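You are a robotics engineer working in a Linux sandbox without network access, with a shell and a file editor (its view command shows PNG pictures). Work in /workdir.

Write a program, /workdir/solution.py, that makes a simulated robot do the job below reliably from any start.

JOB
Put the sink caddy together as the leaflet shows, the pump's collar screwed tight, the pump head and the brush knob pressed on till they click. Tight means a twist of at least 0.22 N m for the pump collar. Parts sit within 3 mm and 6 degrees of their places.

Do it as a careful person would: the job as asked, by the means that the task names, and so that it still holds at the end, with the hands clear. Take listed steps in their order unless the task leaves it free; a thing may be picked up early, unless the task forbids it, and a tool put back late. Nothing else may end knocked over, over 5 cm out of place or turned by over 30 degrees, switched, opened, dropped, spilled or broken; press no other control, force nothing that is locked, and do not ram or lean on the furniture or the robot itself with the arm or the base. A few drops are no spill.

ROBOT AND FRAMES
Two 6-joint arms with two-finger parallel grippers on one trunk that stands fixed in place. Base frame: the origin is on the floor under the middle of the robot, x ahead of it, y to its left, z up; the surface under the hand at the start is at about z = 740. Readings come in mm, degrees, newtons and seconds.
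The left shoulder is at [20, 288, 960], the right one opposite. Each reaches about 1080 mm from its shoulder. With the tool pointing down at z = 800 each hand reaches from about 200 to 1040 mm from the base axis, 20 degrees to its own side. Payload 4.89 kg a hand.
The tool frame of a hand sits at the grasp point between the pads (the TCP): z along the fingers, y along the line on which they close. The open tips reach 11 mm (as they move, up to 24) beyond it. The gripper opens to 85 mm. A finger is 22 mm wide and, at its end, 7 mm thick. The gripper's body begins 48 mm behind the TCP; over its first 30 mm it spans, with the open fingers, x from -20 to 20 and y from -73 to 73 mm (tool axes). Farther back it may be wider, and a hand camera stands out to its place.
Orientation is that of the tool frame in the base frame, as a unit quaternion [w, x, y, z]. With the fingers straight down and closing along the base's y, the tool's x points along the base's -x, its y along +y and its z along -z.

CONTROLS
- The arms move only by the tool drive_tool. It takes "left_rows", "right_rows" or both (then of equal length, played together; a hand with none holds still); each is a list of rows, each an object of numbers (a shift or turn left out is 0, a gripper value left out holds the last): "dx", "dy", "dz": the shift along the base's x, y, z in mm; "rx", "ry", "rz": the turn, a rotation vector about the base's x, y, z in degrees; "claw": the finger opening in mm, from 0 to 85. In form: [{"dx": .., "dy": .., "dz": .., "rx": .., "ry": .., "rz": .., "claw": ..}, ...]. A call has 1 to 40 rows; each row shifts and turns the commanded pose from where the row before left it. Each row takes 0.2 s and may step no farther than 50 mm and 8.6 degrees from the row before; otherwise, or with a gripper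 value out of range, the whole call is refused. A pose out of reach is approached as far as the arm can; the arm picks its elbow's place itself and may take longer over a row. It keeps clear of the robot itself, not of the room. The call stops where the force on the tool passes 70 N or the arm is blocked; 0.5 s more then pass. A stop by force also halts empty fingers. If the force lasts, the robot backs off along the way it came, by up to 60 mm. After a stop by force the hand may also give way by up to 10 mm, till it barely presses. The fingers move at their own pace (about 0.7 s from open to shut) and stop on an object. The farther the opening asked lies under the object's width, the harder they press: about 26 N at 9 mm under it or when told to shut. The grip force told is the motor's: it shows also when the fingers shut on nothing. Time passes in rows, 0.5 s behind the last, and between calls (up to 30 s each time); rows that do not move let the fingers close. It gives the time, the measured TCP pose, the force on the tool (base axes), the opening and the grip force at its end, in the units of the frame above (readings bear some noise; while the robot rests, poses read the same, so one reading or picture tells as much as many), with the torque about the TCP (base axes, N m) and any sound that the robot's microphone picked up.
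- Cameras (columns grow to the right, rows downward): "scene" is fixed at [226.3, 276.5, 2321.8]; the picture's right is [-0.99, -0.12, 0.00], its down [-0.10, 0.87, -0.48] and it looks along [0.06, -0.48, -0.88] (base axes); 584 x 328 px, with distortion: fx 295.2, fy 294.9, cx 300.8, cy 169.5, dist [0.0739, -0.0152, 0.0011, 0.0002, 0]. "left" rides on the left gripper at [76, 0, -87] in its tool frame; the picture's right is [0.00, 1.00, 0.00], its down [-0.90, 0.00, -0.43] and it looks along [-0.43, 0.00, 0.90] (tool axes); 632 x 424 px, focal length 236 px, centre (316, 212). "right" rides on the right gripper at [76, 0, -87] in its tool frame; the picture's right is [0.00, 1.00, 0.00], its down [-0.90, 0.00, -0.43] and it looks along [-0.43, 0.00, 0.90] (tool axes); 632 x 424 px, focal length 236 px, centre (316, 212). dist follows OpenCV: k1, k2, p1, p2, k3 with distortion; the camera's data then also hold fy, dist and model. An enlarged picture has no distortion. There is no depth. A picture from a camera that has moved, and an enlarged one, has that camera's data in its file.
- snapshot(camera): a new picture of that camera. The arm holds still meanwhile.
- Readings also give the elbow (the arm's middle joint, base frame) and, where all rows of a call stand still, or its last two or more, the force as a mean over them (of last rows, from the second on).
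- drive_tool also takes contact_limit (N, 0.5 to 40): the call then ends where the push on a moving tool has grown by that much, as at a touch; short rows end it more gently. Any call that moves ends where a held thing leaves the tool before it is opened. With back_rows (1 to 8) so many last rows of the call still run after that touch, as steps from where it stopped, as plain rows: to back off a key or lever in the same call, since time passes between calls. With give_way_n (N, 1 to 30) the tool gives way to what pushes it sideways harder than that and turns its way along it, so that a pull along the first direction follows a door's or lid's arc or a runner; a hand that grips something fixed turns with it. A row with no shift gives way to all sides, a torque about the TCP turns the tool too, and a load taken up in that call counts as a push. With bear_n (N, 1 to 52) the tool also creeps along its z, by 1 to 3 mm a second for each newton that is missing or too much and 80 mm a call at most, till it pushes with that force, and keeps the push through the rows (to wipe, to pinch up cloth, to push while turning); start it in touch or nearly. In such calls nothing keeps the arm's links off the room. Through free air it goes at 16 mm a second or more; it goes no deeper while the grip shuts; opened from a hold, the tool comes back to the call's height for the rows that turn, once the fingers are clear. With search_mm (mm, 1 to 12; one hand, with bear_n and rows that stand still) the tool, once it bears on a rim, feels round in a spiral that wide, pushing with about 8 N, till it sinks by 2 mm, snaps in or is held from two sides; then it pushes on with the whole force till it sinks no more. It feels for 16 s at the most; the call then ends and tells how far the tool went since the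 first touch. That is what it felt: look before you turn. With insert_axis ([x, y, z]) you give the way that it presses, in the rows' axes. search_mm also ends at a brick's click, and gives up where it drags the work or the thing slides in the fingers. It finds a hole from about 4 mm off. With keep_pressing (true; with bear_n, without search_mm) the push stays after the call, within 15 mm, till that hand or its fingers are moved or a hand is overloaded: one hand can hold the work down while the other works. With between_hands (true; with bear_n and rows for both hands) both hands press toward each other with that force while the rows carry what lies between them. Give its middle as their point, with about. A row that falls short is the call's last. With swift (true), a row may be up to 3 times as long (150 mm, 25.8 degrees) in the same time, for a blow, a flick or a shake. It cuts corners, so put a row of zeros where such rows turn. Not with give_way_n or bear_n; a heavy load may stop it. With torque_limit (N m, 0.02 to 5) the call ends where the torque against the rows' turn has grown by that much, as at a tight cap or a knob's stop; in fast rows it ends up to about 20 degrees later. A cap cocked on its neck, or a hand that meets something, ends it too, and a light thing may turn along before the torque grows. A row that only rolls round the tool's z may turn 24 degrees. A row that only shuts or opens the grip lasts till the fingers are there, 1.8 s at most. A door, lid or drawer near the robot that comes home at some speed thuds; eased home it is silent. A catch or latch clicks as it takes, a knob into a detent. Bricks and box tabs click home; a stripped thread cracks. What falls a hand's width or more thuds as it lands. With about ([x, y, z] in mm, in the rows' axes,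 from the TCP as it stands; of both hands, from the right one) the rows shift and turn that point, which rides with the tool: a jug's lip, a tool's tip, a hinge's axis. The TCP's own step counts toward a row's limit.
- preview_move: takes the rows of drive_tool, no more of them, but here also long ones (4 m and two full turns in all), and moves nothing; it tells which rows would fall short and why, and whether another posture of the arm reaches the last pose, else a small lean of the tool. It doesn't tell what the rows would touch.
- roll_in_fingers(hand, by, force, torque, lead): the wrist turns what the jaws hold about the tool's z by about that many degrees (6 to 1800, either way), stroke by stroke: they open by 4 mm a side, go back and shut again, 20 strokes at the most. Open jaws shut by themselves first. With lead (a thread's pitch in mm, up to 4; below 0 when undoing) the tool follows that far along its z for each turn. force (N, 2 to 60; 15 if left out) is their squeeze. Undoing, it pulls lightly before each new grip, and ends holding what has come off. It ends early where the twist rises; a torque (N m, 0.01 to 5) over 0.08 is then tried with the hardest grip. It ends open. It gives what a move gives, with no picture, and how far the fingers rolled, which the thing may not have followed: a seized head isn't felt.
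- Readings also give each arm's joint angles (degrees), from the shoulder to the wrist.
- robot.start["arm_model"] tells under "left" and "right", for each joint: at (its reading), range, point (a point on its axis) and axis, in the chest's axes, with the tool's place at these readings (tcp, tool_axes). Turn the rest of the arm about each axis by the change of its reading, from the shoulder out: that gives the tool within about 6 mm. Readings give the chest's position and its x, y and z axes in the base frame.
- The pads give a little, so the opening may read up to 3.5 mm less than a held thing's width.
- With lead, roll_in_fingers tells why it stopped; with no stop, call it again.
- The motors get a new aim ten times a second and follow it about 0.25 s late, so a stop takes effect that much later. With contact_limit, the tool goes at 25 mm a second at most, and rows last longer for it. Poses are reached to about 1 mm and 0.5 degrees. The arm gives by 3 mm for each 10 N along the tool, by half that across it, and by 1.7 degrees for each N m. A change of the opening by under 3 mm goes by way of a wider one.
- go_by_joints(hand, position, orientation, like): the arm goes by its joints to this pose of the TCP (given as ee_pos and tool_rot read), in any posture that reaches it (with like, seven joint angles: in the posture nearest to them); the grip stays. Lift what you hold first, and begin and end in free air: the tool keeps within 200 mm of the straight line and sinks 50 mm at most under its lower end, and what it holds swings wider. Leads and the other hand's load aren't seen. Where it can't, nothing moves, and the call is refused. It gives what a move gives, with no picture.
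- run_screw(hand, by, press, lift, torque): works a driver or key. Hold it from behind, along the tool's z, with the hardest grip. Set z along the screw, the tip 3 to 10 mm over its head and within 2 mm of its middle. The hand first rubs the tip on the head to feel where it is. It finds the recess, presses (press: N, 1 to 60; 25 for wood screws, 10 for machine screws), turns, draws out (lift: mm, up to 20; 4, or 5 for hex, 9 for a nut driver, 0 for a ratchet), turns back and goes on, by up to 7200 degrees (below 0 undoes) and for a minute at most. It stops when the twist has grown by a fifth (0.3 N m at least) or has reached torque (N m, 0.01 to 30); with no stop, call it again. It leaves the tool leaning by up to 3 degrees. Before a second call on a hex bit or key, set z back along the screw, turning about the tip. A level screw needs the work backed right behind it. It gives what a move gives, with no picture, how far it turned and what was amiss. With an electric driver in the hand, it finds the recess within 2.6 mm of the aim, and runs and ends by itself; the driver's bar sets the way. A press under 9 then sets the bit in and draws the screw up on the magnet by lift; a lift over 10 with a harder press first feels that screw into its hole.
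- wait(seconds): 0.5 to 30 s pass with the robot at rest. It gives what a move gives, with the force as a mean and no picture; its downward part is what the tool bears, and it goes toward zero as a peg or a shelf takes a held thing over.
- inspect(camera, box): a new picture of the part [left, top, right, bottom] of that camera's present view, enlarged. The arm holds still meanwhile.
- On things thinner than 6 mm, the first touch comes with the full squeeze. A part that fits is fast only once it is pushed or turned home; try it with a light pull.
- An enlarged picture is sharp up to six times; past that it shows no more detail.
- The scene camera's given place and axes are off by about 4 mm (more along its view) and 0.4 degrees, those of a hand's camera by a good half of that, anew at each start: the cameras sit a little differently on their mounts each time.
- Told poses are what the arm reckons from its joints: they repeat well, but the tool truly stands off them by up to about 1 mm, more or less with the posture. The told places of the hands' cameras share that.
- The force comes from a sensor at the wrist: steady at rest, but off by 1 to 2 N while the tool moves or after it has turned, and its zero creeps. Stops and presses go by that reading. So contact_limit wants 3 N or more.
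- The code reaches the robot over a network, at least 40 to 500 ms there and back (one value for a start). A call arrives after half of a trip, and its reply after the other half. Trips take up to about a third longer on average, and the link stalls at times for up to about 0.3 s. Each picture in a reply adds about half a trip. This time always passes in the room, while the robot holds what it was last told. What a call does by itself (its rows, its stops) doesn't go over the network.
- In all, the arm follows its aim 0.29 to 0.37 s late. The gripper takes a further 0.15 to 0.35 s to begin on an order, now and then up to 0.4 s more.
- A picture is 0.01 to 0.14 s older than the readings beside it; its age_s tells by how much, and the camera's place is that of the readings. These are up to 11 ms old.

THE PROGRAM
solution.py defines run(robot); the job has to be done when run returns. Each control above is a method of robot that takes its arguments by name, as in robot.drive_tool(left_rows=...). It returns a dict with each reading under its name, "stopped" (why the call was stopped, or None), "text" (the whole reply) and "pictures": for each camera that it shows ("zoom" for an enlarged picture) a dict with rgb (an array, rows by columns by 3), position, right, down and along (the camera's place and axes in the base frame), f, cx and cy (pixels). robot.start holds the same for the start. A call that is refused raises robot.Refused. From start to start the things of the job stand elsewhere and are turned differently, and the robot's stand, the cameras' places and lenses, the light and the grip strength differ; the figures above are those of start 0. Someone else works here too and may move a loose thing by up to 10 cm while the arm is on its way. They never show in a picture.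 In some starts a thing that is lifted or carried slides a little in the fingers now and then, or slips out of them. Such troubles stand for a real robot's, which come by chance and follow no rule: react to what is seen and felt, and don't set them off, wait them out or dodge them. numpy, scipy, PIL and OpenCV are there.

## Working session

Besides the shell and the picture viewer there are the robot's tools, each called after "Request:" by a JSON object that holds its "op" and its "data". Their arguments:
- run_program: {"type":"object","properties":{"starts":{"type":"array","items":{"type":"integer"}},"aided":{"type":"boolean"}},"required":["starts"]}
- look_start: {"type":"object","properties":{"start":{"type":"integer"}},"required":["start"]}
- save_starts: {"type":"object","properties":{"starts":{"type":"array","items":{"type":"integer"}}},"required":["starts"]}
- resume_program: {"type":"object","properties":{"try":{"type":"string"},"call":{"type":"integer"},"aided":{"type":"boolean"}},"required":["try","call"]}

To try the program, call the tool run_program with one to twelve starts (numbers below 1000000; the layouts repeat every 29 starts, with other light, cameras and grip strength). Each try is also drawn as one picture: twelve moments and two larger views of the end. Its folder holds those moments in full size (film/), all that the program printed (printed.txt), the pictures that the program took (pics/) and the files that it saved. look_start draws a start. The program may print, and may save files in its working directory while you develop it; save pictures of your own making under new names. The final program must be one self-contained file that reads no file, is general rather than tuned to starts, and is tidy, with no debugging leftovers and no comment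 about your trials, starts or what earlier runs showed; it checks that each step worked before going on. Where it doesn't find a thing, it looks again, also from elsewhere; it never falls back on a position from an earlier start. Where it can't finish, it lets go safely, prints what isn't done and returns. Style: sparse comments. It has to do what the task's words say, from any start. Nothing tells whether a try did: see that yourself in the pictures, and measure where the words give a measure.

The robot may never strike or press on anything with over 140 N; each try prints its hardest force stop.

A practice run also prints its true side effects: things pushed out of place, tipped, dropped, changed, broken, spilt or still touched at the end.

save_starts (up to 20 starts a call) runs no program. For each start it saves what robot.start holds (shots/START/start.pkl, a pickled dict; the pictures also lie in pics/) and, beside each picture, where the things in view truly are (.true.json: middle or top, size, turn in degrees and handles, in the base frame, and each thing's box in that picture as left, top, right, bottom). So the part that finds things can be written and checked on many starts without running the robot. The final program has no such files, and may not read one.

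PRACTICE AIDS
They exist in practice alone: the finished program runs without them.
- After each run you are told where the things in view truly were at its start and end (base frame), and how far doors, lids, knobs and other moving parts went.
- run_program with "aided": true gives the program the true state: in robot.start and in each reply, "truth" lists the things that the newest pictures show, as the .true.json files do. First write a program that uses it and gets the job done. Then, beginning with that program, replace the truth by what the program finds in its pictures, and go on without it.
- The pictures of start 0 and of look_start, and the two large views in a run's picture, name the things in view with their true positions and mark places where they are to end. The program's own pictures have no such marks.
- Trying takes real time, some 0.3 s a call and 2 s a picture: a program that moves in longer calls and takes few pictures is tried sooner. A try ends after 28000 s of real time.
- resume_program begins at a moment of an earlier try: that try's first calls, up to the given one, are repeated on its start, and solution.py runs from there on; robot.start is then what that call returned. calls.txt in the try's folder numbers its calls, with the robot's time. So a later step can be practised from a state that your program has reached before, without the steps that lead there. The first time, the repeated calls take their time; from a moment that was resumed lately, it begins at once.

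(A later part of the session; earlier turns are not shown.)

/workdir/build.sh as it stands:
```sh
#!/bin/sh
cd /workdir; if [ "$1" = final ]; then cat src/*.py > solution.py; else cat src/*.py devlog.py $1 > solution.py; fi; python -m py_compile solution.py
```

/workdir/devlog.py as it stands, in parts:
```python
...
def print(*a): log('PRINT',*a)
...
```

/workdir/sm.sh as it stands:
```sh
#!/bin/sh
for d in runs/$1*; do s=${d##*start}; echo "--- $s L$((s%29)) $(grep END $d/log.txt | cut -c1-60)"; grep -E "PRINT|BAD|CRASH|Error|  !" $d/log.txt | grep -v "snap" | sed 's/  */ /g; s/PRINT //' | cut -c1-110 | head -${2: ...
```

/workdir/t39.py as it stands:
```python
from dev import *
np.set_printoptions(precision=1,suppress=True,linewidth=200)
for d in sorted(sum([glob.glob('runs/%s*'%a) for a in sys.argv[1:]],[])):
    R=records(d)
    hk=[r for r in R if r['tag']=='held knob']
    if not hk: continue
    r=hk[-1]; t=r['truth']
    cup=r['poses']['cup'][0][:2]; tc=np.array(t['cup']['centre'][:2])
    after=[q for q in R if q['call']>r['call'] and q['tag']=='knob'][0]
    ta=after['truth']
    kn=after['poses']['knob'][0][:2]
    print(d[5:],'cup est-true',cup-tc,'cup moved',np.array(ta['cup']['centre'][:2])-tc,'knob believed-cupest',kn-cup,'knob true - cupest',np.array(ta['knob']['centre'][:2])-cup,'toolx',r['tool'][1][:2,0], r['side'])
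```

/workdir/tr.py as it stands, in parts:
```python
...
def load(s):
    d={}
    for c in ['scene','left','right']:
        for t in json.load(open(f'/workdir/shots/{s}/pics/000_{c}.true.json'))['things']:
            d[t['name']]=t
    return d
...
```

```bash
cd /workdir && sed -n 415,455p runs/038_start277/calls.txt | tr '\n' ';'; echo; python - <<'E'
import glob,json,numpy as np
np.set_printoptions(precision=2,suppress=True)
fs=sorted(glob.glob('runs/038_start277/pics/*zoom.json'))
calls=[l.split()[0] for l in open('runs/038_start277/calls.txt') if 'inspect' in l]
print(len(fs),len(calls))
for f,c in zip(fs,calls):
    if 415<int(c)<460:
        j=json.load(open(f)); print(c,f[-13:],{k:np.round(v,2).tolist() for k,v in j.items() if k in('position','along','right','pos')} or list(j))
E
```

```text
415 1139.0 s drive_tool;416 1144.0 s drive_tool;417 1145.6 s drive_tool;418 1148.6 s drive_tool;419 1150.3 s drive_tool;420 1152.3 s drive_tool;421 1155.4 s drive_tool;422 1155.8 s inspect;423 1159.6 s drive_tool;424 1160.0 s inspect;425 1168.3 s drive_tool;426 1168.8 s inspect;427 1171.9 s drive_tool;428 1172.3 s inspect;429 1175.0 s drive_tool;430 1177.6 s drive_tool;431 1178.0 s inspect;432 1183.9 s drive_tool;433 1185.5 s drive_tool;434 1187.3 s drive_tool;435 1188.8 s drive_tool;436 1191.3 s drive_tool;437 1191.7 s inspect;438 1201.1 s drive_tool;439 1203.2 s drive_tool;440 1203.6 s inspect;441 1205.7 s drive_tool;442 1207.5 s drive_tool;443 1210.8 s drive_tool;444 1212.4 s drive_tool;445 1212.8 s inspect;446 1215.1 s drive_tool;447 1216.7 s drive_tool;448 1219.0 s drive_tool;449 1220.4 s drive_tool;450 1222.0 s drive_tool;451 1223.6 s drive_tool;452 1225.0 s drive_tool;453 1234.2 s drive_tool;454 1236.0 s drive_tool;455 1236.5 s inspect;
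161 161
422 474_zoom.json {'position': [835.3, -384.8, 942.3], 'right': [-0.12, 0.99, -0.0], 'along': [0.71, 0.08, -0.7]}
424 476_zoom.json {'position': [820.1, -270.0, 942.2], 'right': [-0.12, 0.99, -0.0], 'along': [0.71, 0.08, -0.7]}
426 478_zoom.json {'position': [715.8, -50.1, 953.0], 'right': [-0.12, 0.99, -0.0], 'along': [0.71, 0.08, -0.7]}
428 480_zoom.json {'position': [810.1, -110.4, 960.7], 'right': [-0.46, 0.81, 0.36], 'along': [0.41, 0.55, -0.73]}
431 483_zoom.json {'position': [731.7, -46.4, 981.9], 'right': [-0.1, 1.0, 0.01], 'along': [0.43, 0.05, -0.9]}
437 490_zoom.json {'position': [731.1, -45.7, 953.4], 'right': [-0.1, 1.0, -0.0], 'along': [0.43, 0.04, -0.9]}
440 493_zoom.json {'position': [818.5, -348.5, 958.4], 'right': [-0.35, 0.94, -0.01], 'along': [0.4, 0.14, -0.9]}
445 498_zoom.json {'position': [819.2, -348.3, 936.5], 'right': [-0.35, 0.94, -0.01], 'along': [0.41, 0.14, -0.9]}
455 508_zoom.json {'position': [332.1, -82.3, 1081.8], 'right': [-0.0, 1.0, -0.0], 'along': [0.65, 0.0, -0.76]}
456 509_zoom.json {'position': [332.1, -82.3, 1081.8], 'right': [-0.0, 1.0, -0.0], 'along': [0.65, 0.0, -0.76]}
458 511_zoom.json {'position': [492.7, -59.1, 1077.9], 'right': [0.01, 1.0, 0.0], 'along': [0.66, -0.0, -0.75]}
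459 512_zoom.json {'position': [492.7, -59.1, 1077.9], 'right': [0.01, 1.0, 0.0], 'along': [0.66, -0.0, -0.75]}
```

```bash
cd /workdir && python - <<'E'
import glob,json,numpy as np,cv2
fs=sorted(glob.glob('runs/038_start277/pics/*zoom.png'))
calls=[int(l.split()[0]) for l in open('runs/038_start277/calls.txt') if 'inspect' in l]
m=dict(zip(calls,fs))
ims=[]
for c in (437,440,445,494,496,499,505,507,516):
    im=cv2.resize(cv2.imread(m[c]),(474,318)); cv2.putText(im,str(c),(5,20),0,.7,(0,0,255),2); ims.append(im)
    print(c,json.load(open(m[c][:-3]+'json'))['position'])
cv2.imwrite('o.png',np.vstack([np.hstack(ims[i:i+3]) for i in (0,3,6)]))
E
```

```text
437 [731.1, -45.7, 953.4]
440 [818.5, -348.5, 958.4]
445 [819.2, -348.3, 936.5]
494 [813.7, -379.9, 960.8]
496 [906.3, -416.7, 977.8]
499 [822.0, -350.2, 973.8]
505 [822.2, -349.7, 962.2]
507 [820.9, -349.2, 958.2]
516 [819.3, -350.2, 968.8]
```

View /workdir/o.png

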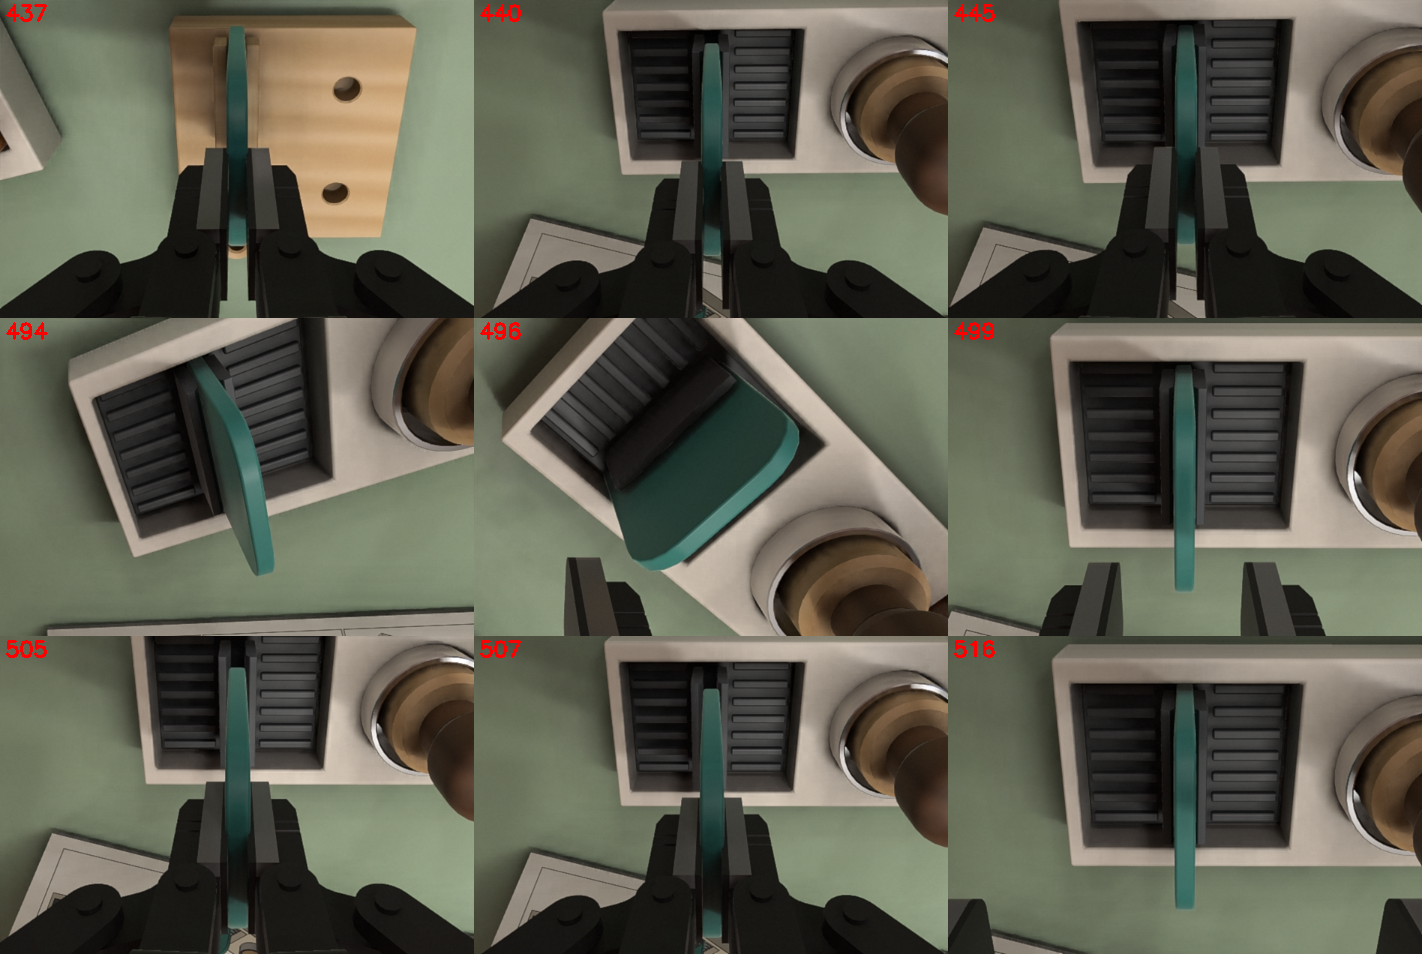

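```bash
cd /workdir && cp solution.py final_038.py && ./build.sh && echo ok
```

```text
ok
```

Request:
{"op": "run_program", "data": {"starts": [277,278,279,280,281,282,284,285,287,288], "aided": true}}

```text
start 277: the program ran to its end; ended at 1556 s after 597 calls; force stops 0; side effects: none; picture: runs/039_start277/film.png
truly, at the start (base frame, mm): sink caddy middle [867.0, -254.0, 756.0], turned -69.0 degrees; drain grid middle [732.0, -255.0, 756.0], turned 85.0 degrees; sponge fin middle [808.0, -38.0, 799.0], turned -84.0 degrees; brush cup middle [685.0, -116.0, 758.0], turned 24.0 degrees; brush head middle [846.0, -437.0, 769.0], turned -22.0 degrees; soap bottle middle [673.0, 120.0, 794.0], turned -113.0 degrees; neck seal middle [947.0, -12.0, 744.0], turned 121.0 degrees; pump barrel middle [875.0, -32.0, 814.0], turned -84.0 degrees; pump spring middle [628.0, 17.0, 757.0], turned 145.0 degrees; brush knob middle [917.0, -507.0, 763.0], turned 51.0 degrees; pump collar middle [735.0, -18.0, 754.0], turned -165.0 degrees; pump head middle [810.0, 161.0, 751.0], turned -154.0 degrees; cracked seal middle [700.0, 270.0, 745.0], turned -90.0 degrees; new seal middle [700.0, 360.0, 745.0], turned -90.0 degrees; scrap tray middle [860.0, 300.0, 752.0], turned -90.0 degrees; parts rack middle [843.0, -10.0, 770.0], turned -84.0 degrees
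truly, at the end (base frame, mm): sink caddy middle [867.0, -254.0, 756.0], turned -69.0 degrees; drain grid middle [892.0, -322.0, 767.0], turned 111.0 degrees; sponge fin middle [891.0, -322.0, 791.0], turned -69.0 degrees; brush cup middle [862.0, -243.0, 769.0], turned 86.0 degrees; brush head middle [861.0, -244.0, 784.0], turned 104.0 degrees; soap bottle middle [837.0, -177.0, 805.0], turned -70.0 degrees; neck seal middle [837.0, -177.0, 863.0], turned 163.0 degrees; pump spring middle [836.0, -178.0, 839.0], turned 106.0 degrees; brush knob middle [861.0, -244.0, 824.0], turned 140.0 degrees; pump collar middle [837.0, -177.0, 859.0], turned -161.0 degrees; pump head middle [824.0, -182.0, 906.0], turned -70.0 degrees; new seal middle [700.0, 360.0, 745.0], turned -90.0 degrees

start 278: the program ran to its end; ended at 1047 s after 467 calls; force stops 0; side effects: none; picture: runs/039_start278/film.png
truly, at the start (base frame, mm): sink caddy middle [811.0, 22.0, 756.0], turned -179.0 degrees; drain grid middle [699.0, -232.0, 756.0], turned -163.0 degrees; sponge fin middle [751.0, 185.0, 799.0], turned -106.0 degrees; brush cup middle [942.0, -168.0, 758.0], turned -5.0 degrees; brush head middle [829.0, -140.0, 769.0], turned 154.0 degrees; soap bottle middle [767.0, 319.0, 794.0], turned 17.0 degrees; neck seal middle [953.0, 126.0, 744.0], turned -104.0 degrees; pump barrel middle [816.0, 167.0, 814.0], turned -106.0 degrees; pump spring middle [660.0, -22.0, 757.0], turned -33.0 degrees; pump piston middle [658.0, 53.0, 765.0], turned 49.0 degrees; brush knob middle [915.0, -264.0, 763.0], turned -45.0 degrees; pump collar middle [652.0, 130.0, 754.0], turned 110.0 degrees; pump head middle [715.0, -101.0, 751.0], turned 26.0 degrees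; parts rack middle [794.0, 199.0, 770.0], turned -106.0 degrees
truly, at the end (base frame, mm): sink caddy middle [811.0, 22.0, 756.0], turned -179.0 degrees; drain grid middle [738.0, 20.0, 767.0], turned 1.0 degrees; sponge fin middle [739.0, 20.0, 791.0], turned -179.0 degrees; brush cup middle [824.0, 22.0, 769.0], turned -4.0 degrees; brush head middle [823.0, 22.0, 784.0], turned -175.0 degrees; soap bottle middle [894.0, 23.0, 805.0], turned -1.0 degrees; neck seal middle [895.0, 23.0, 863.0], turned -75.0 degrees; pump barrel middle [895.0, 23.0, 819.0], turned -122.0 degrees; pump spring middle [894.0, 24.0, 839.0], turned -31.0 degrees; pump piston middle [894.0, 24.0, 881.0], turned 41.0 degrees; brush knob middle [823.0, 22.0, 824.0], turned 0.0 degrees; pump collar middle [894.0, 23.0, 859.0], turned 113.0 degrees; pump head middle [894.0, 38.0, 906.0], turned -179.0 degrees; cracked seal middle [700.0, 470.0, 745.0], turned -90.0 degrees

start 279: the program ran to its end; ended at 1730 s after 691 calls; force stops 0; side effects: none; picture: runs/039_start279/film.png
truly, at the start (base frame, mm): sink caddy middle [719.0, 19.0, 756.0], turned 99.0 degrees; drain grid middle [652.0, -210.0, 756.0], turned 164.0 degrees; sponge fin middle [834.0, 253.0, 799.0], turned -101.0 degrees; brush cup middle [845.0, 157.0, 758.0], turned -1.0 degrees; brush head middle [840.0, -159.0, 769.0], turned -138.0 degrees; soap bottle middle [647.0, 270.0, 794.0], turned -133.0 degrees; neck seal middle [805.0, 408.0, 744.0], turned -127.0 degrees; pump barrel middle [835.0, 319.0, 772.0], turned 78.0 degrees; pump spring middle [825.0, 63.0, 757.0], turned 94.0 degrees; pump piston middle [827.0, -46.0, 765.0], turned 84.0 degrees; brush knob middle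 [762.0, -195.0, 763.0], turned 23.0 degrees; pump collar middle [604.0, 95.0, 754.0], turned -10.0 degrees; pump head middle [730.0, 387.0, 751.0], turned -103.0 degrees; cracked seal middle [700.0, 570.0, 745.0], turned -90.0 degrees
truly, at the end (base frame, mm): sink caddy middle [719.0, 19.0, 756.0], turned 99.0 degrees; drain grid middle [707.0, 91.0, 767.0], turned 99.0 degrees; sponge fin middle [707.0, 91.0, 791.0], turned -81.0 degrees; brush cup middle [722.0, 7.0, 769.0], turned -51.0 degrees; brush head middle [720.0, 5.0, 784.0], turned -86.0 degrees; soap bottle middle [732.0, -62.0, 805.0], turned -82.0 degrees; neck seal middle [732.0, -62.0, 863.0], turned -177.0 degrees; pump barrel middle [732.0, -62.0, 819.0], turned 27.0 degrees; pump piston middle [733.0, -62.0, 881.0], turned 58.0 degrees; brush knob middle [720.0, 5.0, 824.0], turned 84.0 degrees; pump collar middle [732.0, -62.0, 859.0], turned -7.0 degrees; pump head middle [747.0, -60.0, 906.0], turned 99.0 degrees

start 280: the program ran to its end; ended at 1315 s after 534 calls; force stops 0; side effects: none; picture: runs/039_start280/film.png
truly, at the start (base frame, mm): sink caddy middle [757.0, 11.0, 756.0], turned -93.0 degrees; drain grid middle [700.0, -172.0, 756.0], turned -11.0 degrees; sponge fin middle [874.0, 198.0, 799.0], turned -79.0 degrees; brush cup middle [903.0, -96.0, 758.0], turned 102.0 degrees; brush head middle [871.0, -177.0, 769.0], turned -24.0 degrees; soap bottle middle [786.0, 227.0, 794.0], turned -159.0 degrees; neck seal middle [867.0, -9.0, 744.0], turned -116.0 degrees; pump barrel middle [941.0, 211.0, 814.0], turned -79.0 degrees; pump spring middle [667.0, 52.0, 757.0], turned -36.0 degrees; pump piston middle [956.0, 0.0, 765.0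], turned 151.0 degrees; brush knob middle [638.0, -61.0, 763.0], turned 32.0 degrees; pump collar middle [806.0, 333.0, 754.0], turned 170.0 degrees; pump head middle [653.0, 201.0, 751.0], turned 21.0 degrees; cracked seal middle [700.0, 520.0, 745.0], turned -90.0 degrees; parts rack middle [907.0, 230.0, 770.0], turned -79.0 degrees
truly, at the end (base frame, mm): sink caddy middle [757.0, 11.0, 756.0], turned -94.0 degrees; drain grid middle [753.0, -61.0, 767.0], turned 87.0 degrees; sponge fin middle [753.0, -61.0, 791.0], turned -93.0 degrees; brush cup middle [758.0, 24.0, 769.0], turned 147.0 degrees; brush head middle [758.0, 22.0, 784.0], turned 10.0 degrees; soap bottle middle [762.0, 94.0, 805.0], turned 175.0 degrees; neck seal middle [762.0, 95.0, 863.0], turned -121.0 degrees; pump barrel middle [763.0, 94.0, 819.0], turned -100.0 degrees; pump spring middle [763.0, 95.0, 839.0], turned -6.0 degrees; pump piston middle [762.0, 94.0, 881.0], turned 149.0 degrees; brush knob middle [758.0, 22.0, 824.0], turned 77.0 degrees; pump collar middle [762.0, 94.0, 859.0], turned 141.0 degrees; pump head middle [748.0, 95.0, 906.0], turned -93.0 degrees

start 281: the program ran to its end; ended at 1073 s after 459 calls; force stops 0; side effects: none; picture: runs/039_start281/film.png
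truly, at the start (base frame, mm): sink caddy middle [680.0, -84.0, 756.0], turned -89.0 degrees; drain grid middle [702.0, -352.0, 756.0], turned -19.0 degrees; sponge fin middle [780.0, 34.0, 799.0], turned -88.0 degrees; brush cup middle [825.0, -231.0, 758.0], turned 103.0 degrees; brush head middle [987.0, -383.0, 769.0], turned -141.0 degrees; soap bottle middle [814.0, -54.0, 794.0], turned 114.0 degrees; neck seal middle [621.0, 154.0, 744.0], turned 79.0 degrees; pump barrel middle [848.0, 37.0, 814.0], turned -88.0 degrees; pump spring middle [820.0, -139.0, 757.0], turned 16.0 degrees; pump piston middle [883.0, 235.0, 765.0], turned -127.0 degrees; brush knob middle [677.0, -438.0, 763.0], turned 140.0 degrees; pump collar middle [715.0, 159.0, 754.0], turned -33.0 degrees; pump head middle [807.0, 266.0, 751.0], turned 110.0 degrees; cracked seal middle [700.0, 370.0, 745.0], turned -90.0 degrees; new seal middle [700.0, 460.0, 745.0], turned -90.0 degrees; scrap tray middle [860.0, 400.0, 752.0], turned -90.0 degrees
truly, at the end (base frame, mm): sink caddy middle [679.0, -84.0, 756.0], turned -89.0 degrees; drain grid middle [681.0, -157.0, 767.0], turned -90.0 degrees; sponge fin middle [682.0, -157.0, 791.0], turned -89.0 degrees; brush cup middle [679.0, -71.0, 769.0], turned 162.0 degrees; brush head middle [678.0, -72.0, 784.0], turned -101.0 degrees; soap bottle middle [678.0, -1.0, 805.0], turned 89.0 degrees; neck seal middle [678.0, 0.0, 863.0], turned 60.0 degrees; pump barrel middle [678.0, 0.0, 819.0], turned -112.0 degrees; pump spring middle [677.0, -1.0, 839.0], turned 32.0 degrees; pump piston middle [678.0, 0.0, 881.0], turned -162.0 degrees; brush knob middle [678.0, -72.0, 824.0], turned 170.0 degrees; pump collar middle [678.0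, -1.0, 859.0], turned -75.0 degrees; pump head middle [664.0, -1.0, 906.0], turned -89.0 degrees; new seal middle [700.0, 460.0, 745.0], turned -90.0 degrees; cracked seal middle [700.0, 370.0, 745.0], turned -90.0 degrees

start 282: the program ran to its end; ended at 1489 s after 600 calls; force stops 0; side effects: none; picture: runs/039_start282/film.png
truly, at the start (base frame, mm): sink caddy middle [850.0, -1.0, 756.0], turned 0.0 degrees; drain grid middle [708.0, -127.0, 756.0], turned 55.0 degrees; sponge fin middle [791.0, 140.0, 799.0], turned -75.0 degrees; brush cup middle [643.0, -13.0, 758.0], turned 36.0 degrees; brush head middle [835.0, -159.0, 769.0], turned -153.0 degrees; soap bottle middle [695.0, 228.0, 794.0], turned -81.0 degrees; neck seal middle [942.0, 133.0, 744.0], turned 143.0 degrees; pump barrel middle [856.0, 157.0, 814.0], turned -75.0 degrees; pump spring middle [613.0, 120.0, 757.0], turned 64.0 degrees; pump piston middle [937.0, 144.0, 773.0], turned -16.0 degrees; brush knob middle [714.0, -268.0, 763.0], turned -110.0 degrees; pump collar middle [901.0, 314.0, 754.0], turned 96.0 degrees; pump head middle [688.0, 97.0, 751.0], turned -70.0 degrees; cracked seal middle [700.0, 520.0, 745.0], turned -90.0 degrees; parts rack middle [821.0, 173.0, 770.0], turned -75.0 degrees; new seal middle [700.0, 610.0, 745.0], turned -90.0 degrees
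truly, at the end (base frame, mm): sink caddy middle [850.0, -1.0, 756.0], turned 0.0 degrees; drain grid middle [922.0, -2.0, 767.0], turned 180.0 degrees; sponge fin middle [922.0, -2.0, 791.0], turned 0.0 degrees; brush cup middle [838.0, -1.0, 769.0], turned -62.0 degrees; brush head middle [838.0, -1.0, 784.0], turned 146.0 degrees; soap bottle middle [767.0, 0.0, 805.0], turned -92.0 degrees; neck seal middle [767.0, 0.0, 863.0], turned 109.0 degrees; pump barrel middle [767.0, 0.0, 819.0], turned -76.0 degrees; pump spring middle [766.0, -1.0, 839.0], turned 48.0 degrees; pump piston middle [767.0, -1.0, 881.0], turned 14.0 degrees; brush knob middle [838.0, -1.0, 824.0], turned -140.0 degrees; pump collar middle [767.0, 0.0, 859.0], turned 39.0 degrees; pump head middle [767.0, -14.0, 906.0], turned 0.0 degrees; cracked seal middle [700.0, 520.0, 745.0], turned -90.0 degrees

start 284: the program ran to its end; ended at 1400 s after 587 calls; force stops 0; side effects: none; picture: runs/039_start284/film.png
truly, at the start (base frame, mm): sink caddy middle [856.0, -212.0, 756.0], turned 6.0 degrees; drain grid middle [726.0, -366.0, 756.0], turned 77.0 degrees; sponge fin middle [840.0, 84.0, 799.0], turned -83.0 degrees; brush cup middle [734.0, -85.0, 758.0], turned -56.0 degrees; brush head middle [667.0, -237.0, 769.0], turned -40.0 degrees; soap bottle middle [742.0, 224.0, 794.0], turned 7.0 degrees; neck seal middle [749.0, 16.0, 744.0], turned -45.0 degrees; pump barrel middle [934.0, 113.0, 773.0], turned 104.0 degrees; pump spring middle [695.0, 58.0, 757.0], turned 22.0 degrees; pump piston middle [809.0, 13.0, 765.0], turned 5.0 degrees; brush knob middle [835.0, -101.0, 763.0], turned 151.0 degrees; pump collar middle [663.0, -3.0, 754.0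], turned -101.0 degrees; pump head middle [873.0, 274.0, 751.0], turned 93.0 degrees; cracked seal middle [700.0, 370.0, 745.0], turned -90.0 degrees; new seal middle [700.0, 460.0, 745.0], turned -90.0 degrees; parts rack middle [875.0, 114.0, 770.0], turned -83.0 degrees
truly, at the end (base frame, mm): sink caddy middle [856.0, -212.0, 756.0], turned 6.0 degrees; drain grid middle [928.0, -203.0, 767.0], turned 6.0 degrees; sponge fin middle [928.0, -204.0, 791.0], turned 6.0 degrees; brush cup middle [844.0, -213.0, 769.0], turned -102.0 degrees; brush head middle [843.0, -211.0, 784.0], turned -68.0 degrees; soap bottle middle [773.0, -221.0, 805.0], turned 5.0 degrees; neck seal middle [773.0, -221.0, 863.0], turned -36.0 degrees; pump barrel middle [773.0, -221.0, 819.0], turned -143.0 degrees; pump spring middle [773.0, -220.0, 839.0], turned -42.0 degrees; brush knob middle [843.0, -211.0, 824.0], turned 106.0 degrees; pump collar middle [773.0, -221.0, 859.0], turned -143.0 degrees; pump head middle [775.0, -236.0, 906.0], turned 7.0 degrees; new seal middle [700.0, 460.0, 745.0], turned -90.0 degrees; cracked seal middle [700.0, 370.0, 745.0], turned -90.0 degrees

start 285: the program ran to its end; ended at 1108 s after 469 calls; force stops 0; side effects: none; picture: runs/039_start285/film.png
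truly, at the start (base frame, mm): sink caddy middle [788.0, -89.0, 756.0], turned -86.0 degrees; drain grid middle [896.0, -335.0, 756.0], turned -177.0 degrees; sponge fin middle [812.0, 93.0, 799.0], turned -94.0 degrees; brush cup middle [672.0, -166.0, 758.0], turned 82.0 degrees; brush head middle [680.0, -323.0, 769.0], turned -178.0 degrees; soap bottle middle [669.0, 243.0, 794.0], turned 62.0 degrees; neck seal middle [930.0, -29.0, 744.0], turned -75.0 degrees; pump barrel middle [879.0, 89.0, 814.0], turned -94.0 degrees; pump spring middle [618.0, 104.0, 757.0], turned 155.0 degrees; pump piston middle [757.0, 62.0, 765.0], turned -121.0 degrees; brush knob middle [903.0, -131.0, 763.0], turned -129.0 degrees; pump collar middle [862.0, 215.0, 754.0], turned 58.0 degrees; pump head middle [763.0, 295.0, 751.0], turned 133.0 degrees; cracked seal middle [700.0, 420.0, 745.0], turned -90.0 degrees; parts rack middle [851.0, 116.0, 770.0], turned -94.0 degrees
truly, at the end (base frame, mm): sink caddy middle [788.0, -89.0, 756.0], turned -86.0 degrees; drain grid middle [794.0, -161.0, 767.0], turned -86.0 degrees; sponge fin middle [794.0, -161.0, 791.0], turned -86.0 degrees; brush cup middle [787.0, -77.0, 769.0], turned 120.0 degrees; brush head middle [787.0, -77.0, 784.0], turned -117.0 degrees; soap bottle middle [782.0, -6.0, 805.0], turned 93.0 degrees; neck seal middle [781.0, -5.0, 863.0], turned -94.0 degrees; pump barrel middle [782.0, -5.0, 819.0], turned -97.0 degrees; pump spring middle [781.0, -4.0, 839.0], turned 138.0 degrees; pump piston middle [781.0, -6.0, 881.0], turned 172.0 degrees; brush knob middle [787.0, -77.0, 824.0], turned -84.0 degrees; pump collar middle [782.0, -6.0, 859.0], turned -59.0 degrees; pump head middle [768.0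, -7.0, 906.0], turned -85.0 degrees; cracked seal middle [700.0, 420.0, 745.0], turned -90.0 degrees; new seal middle [700.0, 510.0, 745.0], turned -90.0 degrees

start 287: the program ran to its end; ended at 1498 s after 611 calls; force stops 0; side effects: none; picture: runs/039_start287/film.png
truly, at the start (base frame, mm): sink caddy middle [738.0, 39.0, 756.0], turned -87.0 degrees; drain grid middle [753.0, -174.0, 756.0], turned 66.0 degrees; sponge fin middle [808.0, 241.0, 799.0], turned -56.0 degrees; brush cup middle [961.0, -108.0, 758.0], turned -102.0 degrees; brush head middle [907.0, 83.0, 769.0], turned 83.0 degrees; soap bottle middle [892.0, -15.0, 794.0], turned 87.0 degrees; neck seal middle [627.0, -23.0, 744.0], turned -6.0 degrees; pump barrel middle [865.0, 279.0, 814.0], turned -56.0 degrees; pump spring middle [843.0, 149.0, 757.0], turned -54.0 degrees; pump piston middle [682.0, 322.0, 765.0], turned -120.0 degrees; brush knob middle [666.0, -135.0, 763.0], turned 110.0 degrees; pump collar middle [897.0, 411.0, 754.0], turned 142.0 degrees; pump head middle [669.0, 214.0, 751.0], turned 127.0 degrees; parts rack middle [826.0, 283.0, 770.0], turned -56.0 degrees; cracked seal middle [700.0, 570.0, 745.0], turned -90.0 degrees
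truly, at the end (base frame, mm): sink caddy middle [738.0, 39.0, 756.0], turned -87.0 degrees; drain grid middle [742.0, -35.0, 767.0], turned 93.0 degrees; sponge fin middle [741.0, -35.0, 791.0], turned -87.0 degrees; brush cup middle [737.0, 50.0, 769.0], turned -58.0 degrees; brush head middle [736.0, 49.0, 784.0], turned 134.0 degrees; soap bottle middle [733.0, 122.0, 805.0], turned 92.0 degrees; neck seal middle [733.0, 121.0, 863.0], turned 3.0 degrees; pump barrel middle [733.0, 121.0, 819.0], turned -76.0 degrees; pump spring middle [733.0, 122.0, 839.0], turned -89.0 degrees; pump piston middle [733.0, 121.0, 881.0], turned -140.0 degrees; brush knob middle [736.0, 49.0, 824.0], turned 155.0 degrees; pump collar middle [733.0, 122.0, 859.0], turned 85.0 degrees; pump head middle [719.0, 121.0, 906.0], turned -86.0 degrees

start 288: the program ran to its end; ended at 1201 s after 494 calls; force stops 0; side effects: none; picture: runs/039_start288/film.png
truly, at the start (base frame, mm): sink caddy middle [799.0, 16.0, 756.0], turned -10.0 degrees; drain grid middle [916.0, -235.0, 756.0], turned 168.0 degrees; sponge fin middle [770.0, 125.0, 799.0], turned -89.0 degrees; brush cup middle [1023.0, -202.0, 758.0], turned 95.0 degrees; brush head middle [692.0, -316.0, 769.0], turned -110.0 degrees; soap bottle middle [722.0, 364.0, 794.0], turned -117.0 degrees; neck seal middle [606.0, -104.0, 744.0], turned -107.0 degrees; pump barrel middle [838.0, 127.0, 814.0], turned -89.0 degrees; pump spring middle [816.0, 292.0, 757.0], turned 92.0 degrees; pump piston middle [925.0, 176.0, 765.0], turned 147.0 degrees; brush knob middle [656.0, -188.0, 763.0], turned -102.0 degrees; pump collar middle [766.0, 258.0, 754.0], turned 133.0 degrees; pump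 head middle [582.0, 171.0, 751.0], turned -28.0 degrees; cracked seal middle [700.0, 470.0, 745.0], turned -90.0 degrees; new seal middle [700.0, 560.0, 745.0], turned -90.0 degrees; parts rack middle [807.0, 151.0, 770.0], turned -89.0 degrees
truly, at the end (base frame, mm): sink caddy middle [799.0, 16.0, 756.0], turned -10.0 degrees; drain grid middle [871.0, 2.0, 767.0], turned 170.0 degrees; sponge fin middle [871.0, 2.0, 791.0], turned -11.0 degrees; brush cup middle [787.0, 18.0, 769.0], turned -144.0 degrees; brush head middle [788.0, 18.0, 784.0], turned -154.0 degrees; soap bottle middle [717.0, 31.0, 805.0], turned -102.0 degrees; neck seal middle [717.0, 31.0, 863.0], turned -95.0 degrees; pump spring middle [716.0, 31.0, 839.0], turned 75.0 degrees; pump piston middle [717.0, 30.0, 881.0], turned 129.0 degrees; brush knob middle [788.0, 18.0, 824.0], turned -117.0 degrees; pump collar middle [717.0, 31.0, 859.0], turned 106.0 degrees; pump head middle [714.0, 16.0, 906.0], turned -10.0 degrees; cracked seal middle [700.0, 470.0, 745.0], turned -90.0 degrees
```

```bash
cd /workdir; ./sm.sh 039 10; OMP_NUM_THREADS=1 python t39.py 039; awk '/== knob/{f=1} f' runs/039_start279/log.txt | grep -E "knob|feel|cup" | cut -c1-150 | head -50
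```

```text
--- 277 L16 597/1555 END real 1926 cpu 115 MB 302 views 189
59/135 ! None stopped in row 9 (right hand): the held thing left the tool; the commanded pose is now the
59/135 bottle: the bottle slipped
432/1148 ! None stopped in row 8 (right hand): the held thing left the tool; the commanded pose is now the
432/1148 brush: the brush slipped
597/1555 done
--- 278 L17 467/1047 END real 1483 cpu 99 MB 303 views 126
467/1047 done
--- 279 L18 691/1730 END real 2043 cpu 204 MB 258 views 210
158/396 ! None stopped in row 9 (left hand): the held thing left the tool; the commanded pose is now the 
158/396 spring: the spring slipped
408/1031 check head BAD [3. 0.5 0.8]
432/1089 check head BAD [1.8 0.9 0.9]
543/1367 ! None stopped in row 9 (right hand): the held thing left the tool; the commanded pose is now the
543/1367 grid: the grid slipped
648/1604 check head BAD [1.3 0.4 1.2]
691/1730 done
--- 280 L19 534/1315 END real 1882 cpu 96 MB 262 views 126
534/1315 done
--- 281 L20 459/1073 END real 1437 cpu 101 MB 267 views 134
459/1073 done
--- 282 L21 600/1489 END real 1825 cpu 137 MB 311 views 190
303/762 head: the head has moved
395/970 ! thud stopped in row 14 (right hand): the held thing left the tool; the commanded pose is now th
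395/970 cup: the cup slipped
600/1489 done
--- 284 L23 587/1400 END real 1880 cpu 156 MB 284 views 190
85/184 ! thud stopped in row 19 (right hand): the held thing left the tool; the commanded pose is now th
85/184 seal: the seal slipped
173/401 barrel: the barrel slipped
416/1005 check head BAD [-0.2 -1.9 0.7]
587/1400 done
--- 285 L24 469/1108 END real 1579 cpu 104 MB 293 views 132
469/1108 done
--- 287 L26 611/1498 END real 1925 cpu 125 MB 304 views 185
86/190 seal: the fingers missed the seal
443/1072 check brush BAD [ 2.3 -1.3 0.1]
447/1082 check brush BAD [ 2.4 -1.6 0.2]
461/1133 ! None stopped in row 9 (right hand): the held thing left the tool; the commanded pose is now the
461/1133 brush: the brush slipped
611/1498 done
--- 288 L27 494/1201 END real 1705 cpu 99 MB 274 views 128
494/1201 done
039_start277 cup est-true [-0.6 -0.5] cup moved [0. 0.] knob believed-cupest [-0.7 -0. ] knob true - cupest [-0.4 -0.5] toolx [-0.3 -1. ] right
039_start278 cup est-true [ 0.3 -0.5] cup moved [0. 0.] knob believed-cupest [-0.1  0.2] knob true - cupest [-1.3  0.5] toolx [-0.7 -0.7] right
039_start279 cup est-true [-0.6 -0.2] cup moved [0. 0.] knob believed-cupest [-0.2 -0.4] knob true - cupest [-1.4 -1.8] toolx [-0.5 -0.9] right
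039_start280 cup est-true [ 0.  -0.5] cup moved [0. 0.] knob believed-cupest [-0.4 -1. ] knob true - cupest [-0.  -1.5] toolx [-0.5 -0.9] right
039_start281 cup est-true [-0.5  0.1] cup moved [0. 0.] knob believed-cupest [-0.1 -0.2] knob true - cupest [-0.5 -1.1] toolx [-0.5 -0.9] right
039_start282 cup est-true [0.5 0.1] cup moved [0. 0.] knob believed-cupest [ 0.2 -0.3] knob true - cupest [-0.5 -0.1] toolx [-0.9  0.5] right
039_start284 cup est-true [-0.1  0.5] cup moved [0. 0.] knob believed-cupest [0.  0.5] knob true - cupest [-0.9  1.5] toolx [-0.9  0.5] right
039_start285 cup est-true [0.3 0.3] cup moved [0. 0.] knob believed-cupest [0.2 0.4] knob true - cupest [-0.3 -0.3] toolx [-0.5 -0.9] right
039_start287 cup est-true [-0.2  0.1] cup moved [0. 0.] knob believed-cupest [-0.3 -0.7] knob true - cupest [-0.8 -1.1] toolx [-0.5 -0.9] right
039_start288 cup est-true [-0.2  0.2] cup moved [0. 0.] knob believed-cupest [ 0.  -0.8] knob true - cupest [ 1.2 -0.2] toolx [-0.7  0.7] left
498/1264 == knob
502/1277  track knob v145,146 q0.75 [ 762.2 -194.8    0.5] t0 y0 err [0.2 0.2 0.5] tilt 0
502/1277  pick knob right tilt 0 w36 open58 cost 0.0
505/1285  seen knob v147 q0.82 [-0.1  0.3 -0. ]
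510/1294  held knob v148 q0.79 d [-0.1 -0.   0.3] r [ 0.  -0.6 -0. ] err [ 0.  -0.2  0.4] tilt 0
512/1303  held knob v149 q0.83 d [-0.1  0.   0. ] r [0. 0. 0.] err [0.2 0.2 0.1] tilt 1
514/1308   feel 4 False left [ 0.3 -0.2  0.3] F [0.1 0.1 2.5] foot 61.3
515/1311   feel 14 True left [ 0.7  0.1 14.3] F [0.4 0.6 1.6] foot 61.3
517/1314   feel 6 False left [-0.1 -0.  -0.1] F [-0.3  0.   0.1] foot 61.4
525/1329  track knob v150,151 q0.85 [720.2   5.7  61.1] t0 y60 err [0.2 0.7 0.1] tilt 0
525/1329  check knob OK [-1.4 -1.3  0.1]
604/1495   feel 4 True left [0.1 0.1 1.4] F [-0.1 -0.3  1. ] foot 10.9
634/1569   feel 4 True left [-0.3 -0.   1.1] F [0.3 0.5 1. ] foot 13.6
659/1627   feel 14 True left [ 0.8  0.2 14.7] F [-0.2  0.4  2.7] foot 155.7
661/1630   feel 6 False left [0.  0.5 0. ] F [-1.1  0.   0.5] foot 156.1
669/1642 == knob
676/1668  track knob v204,205 q0.67 [720.    5.1  61.5] t0 y60 err [-0.   0.1  0.5] tilt 0
676/1668  check knob OK [-1.2 -1.4  0.5]
682/1692 == knob
689/1717  track knob v208,209 q0.78 [720.    5.3  61.2] t0 y60 err [0.  0.3 0.2] tilt 0
689/1717  check knob OK [-1.4 -1.2  0.2]
```

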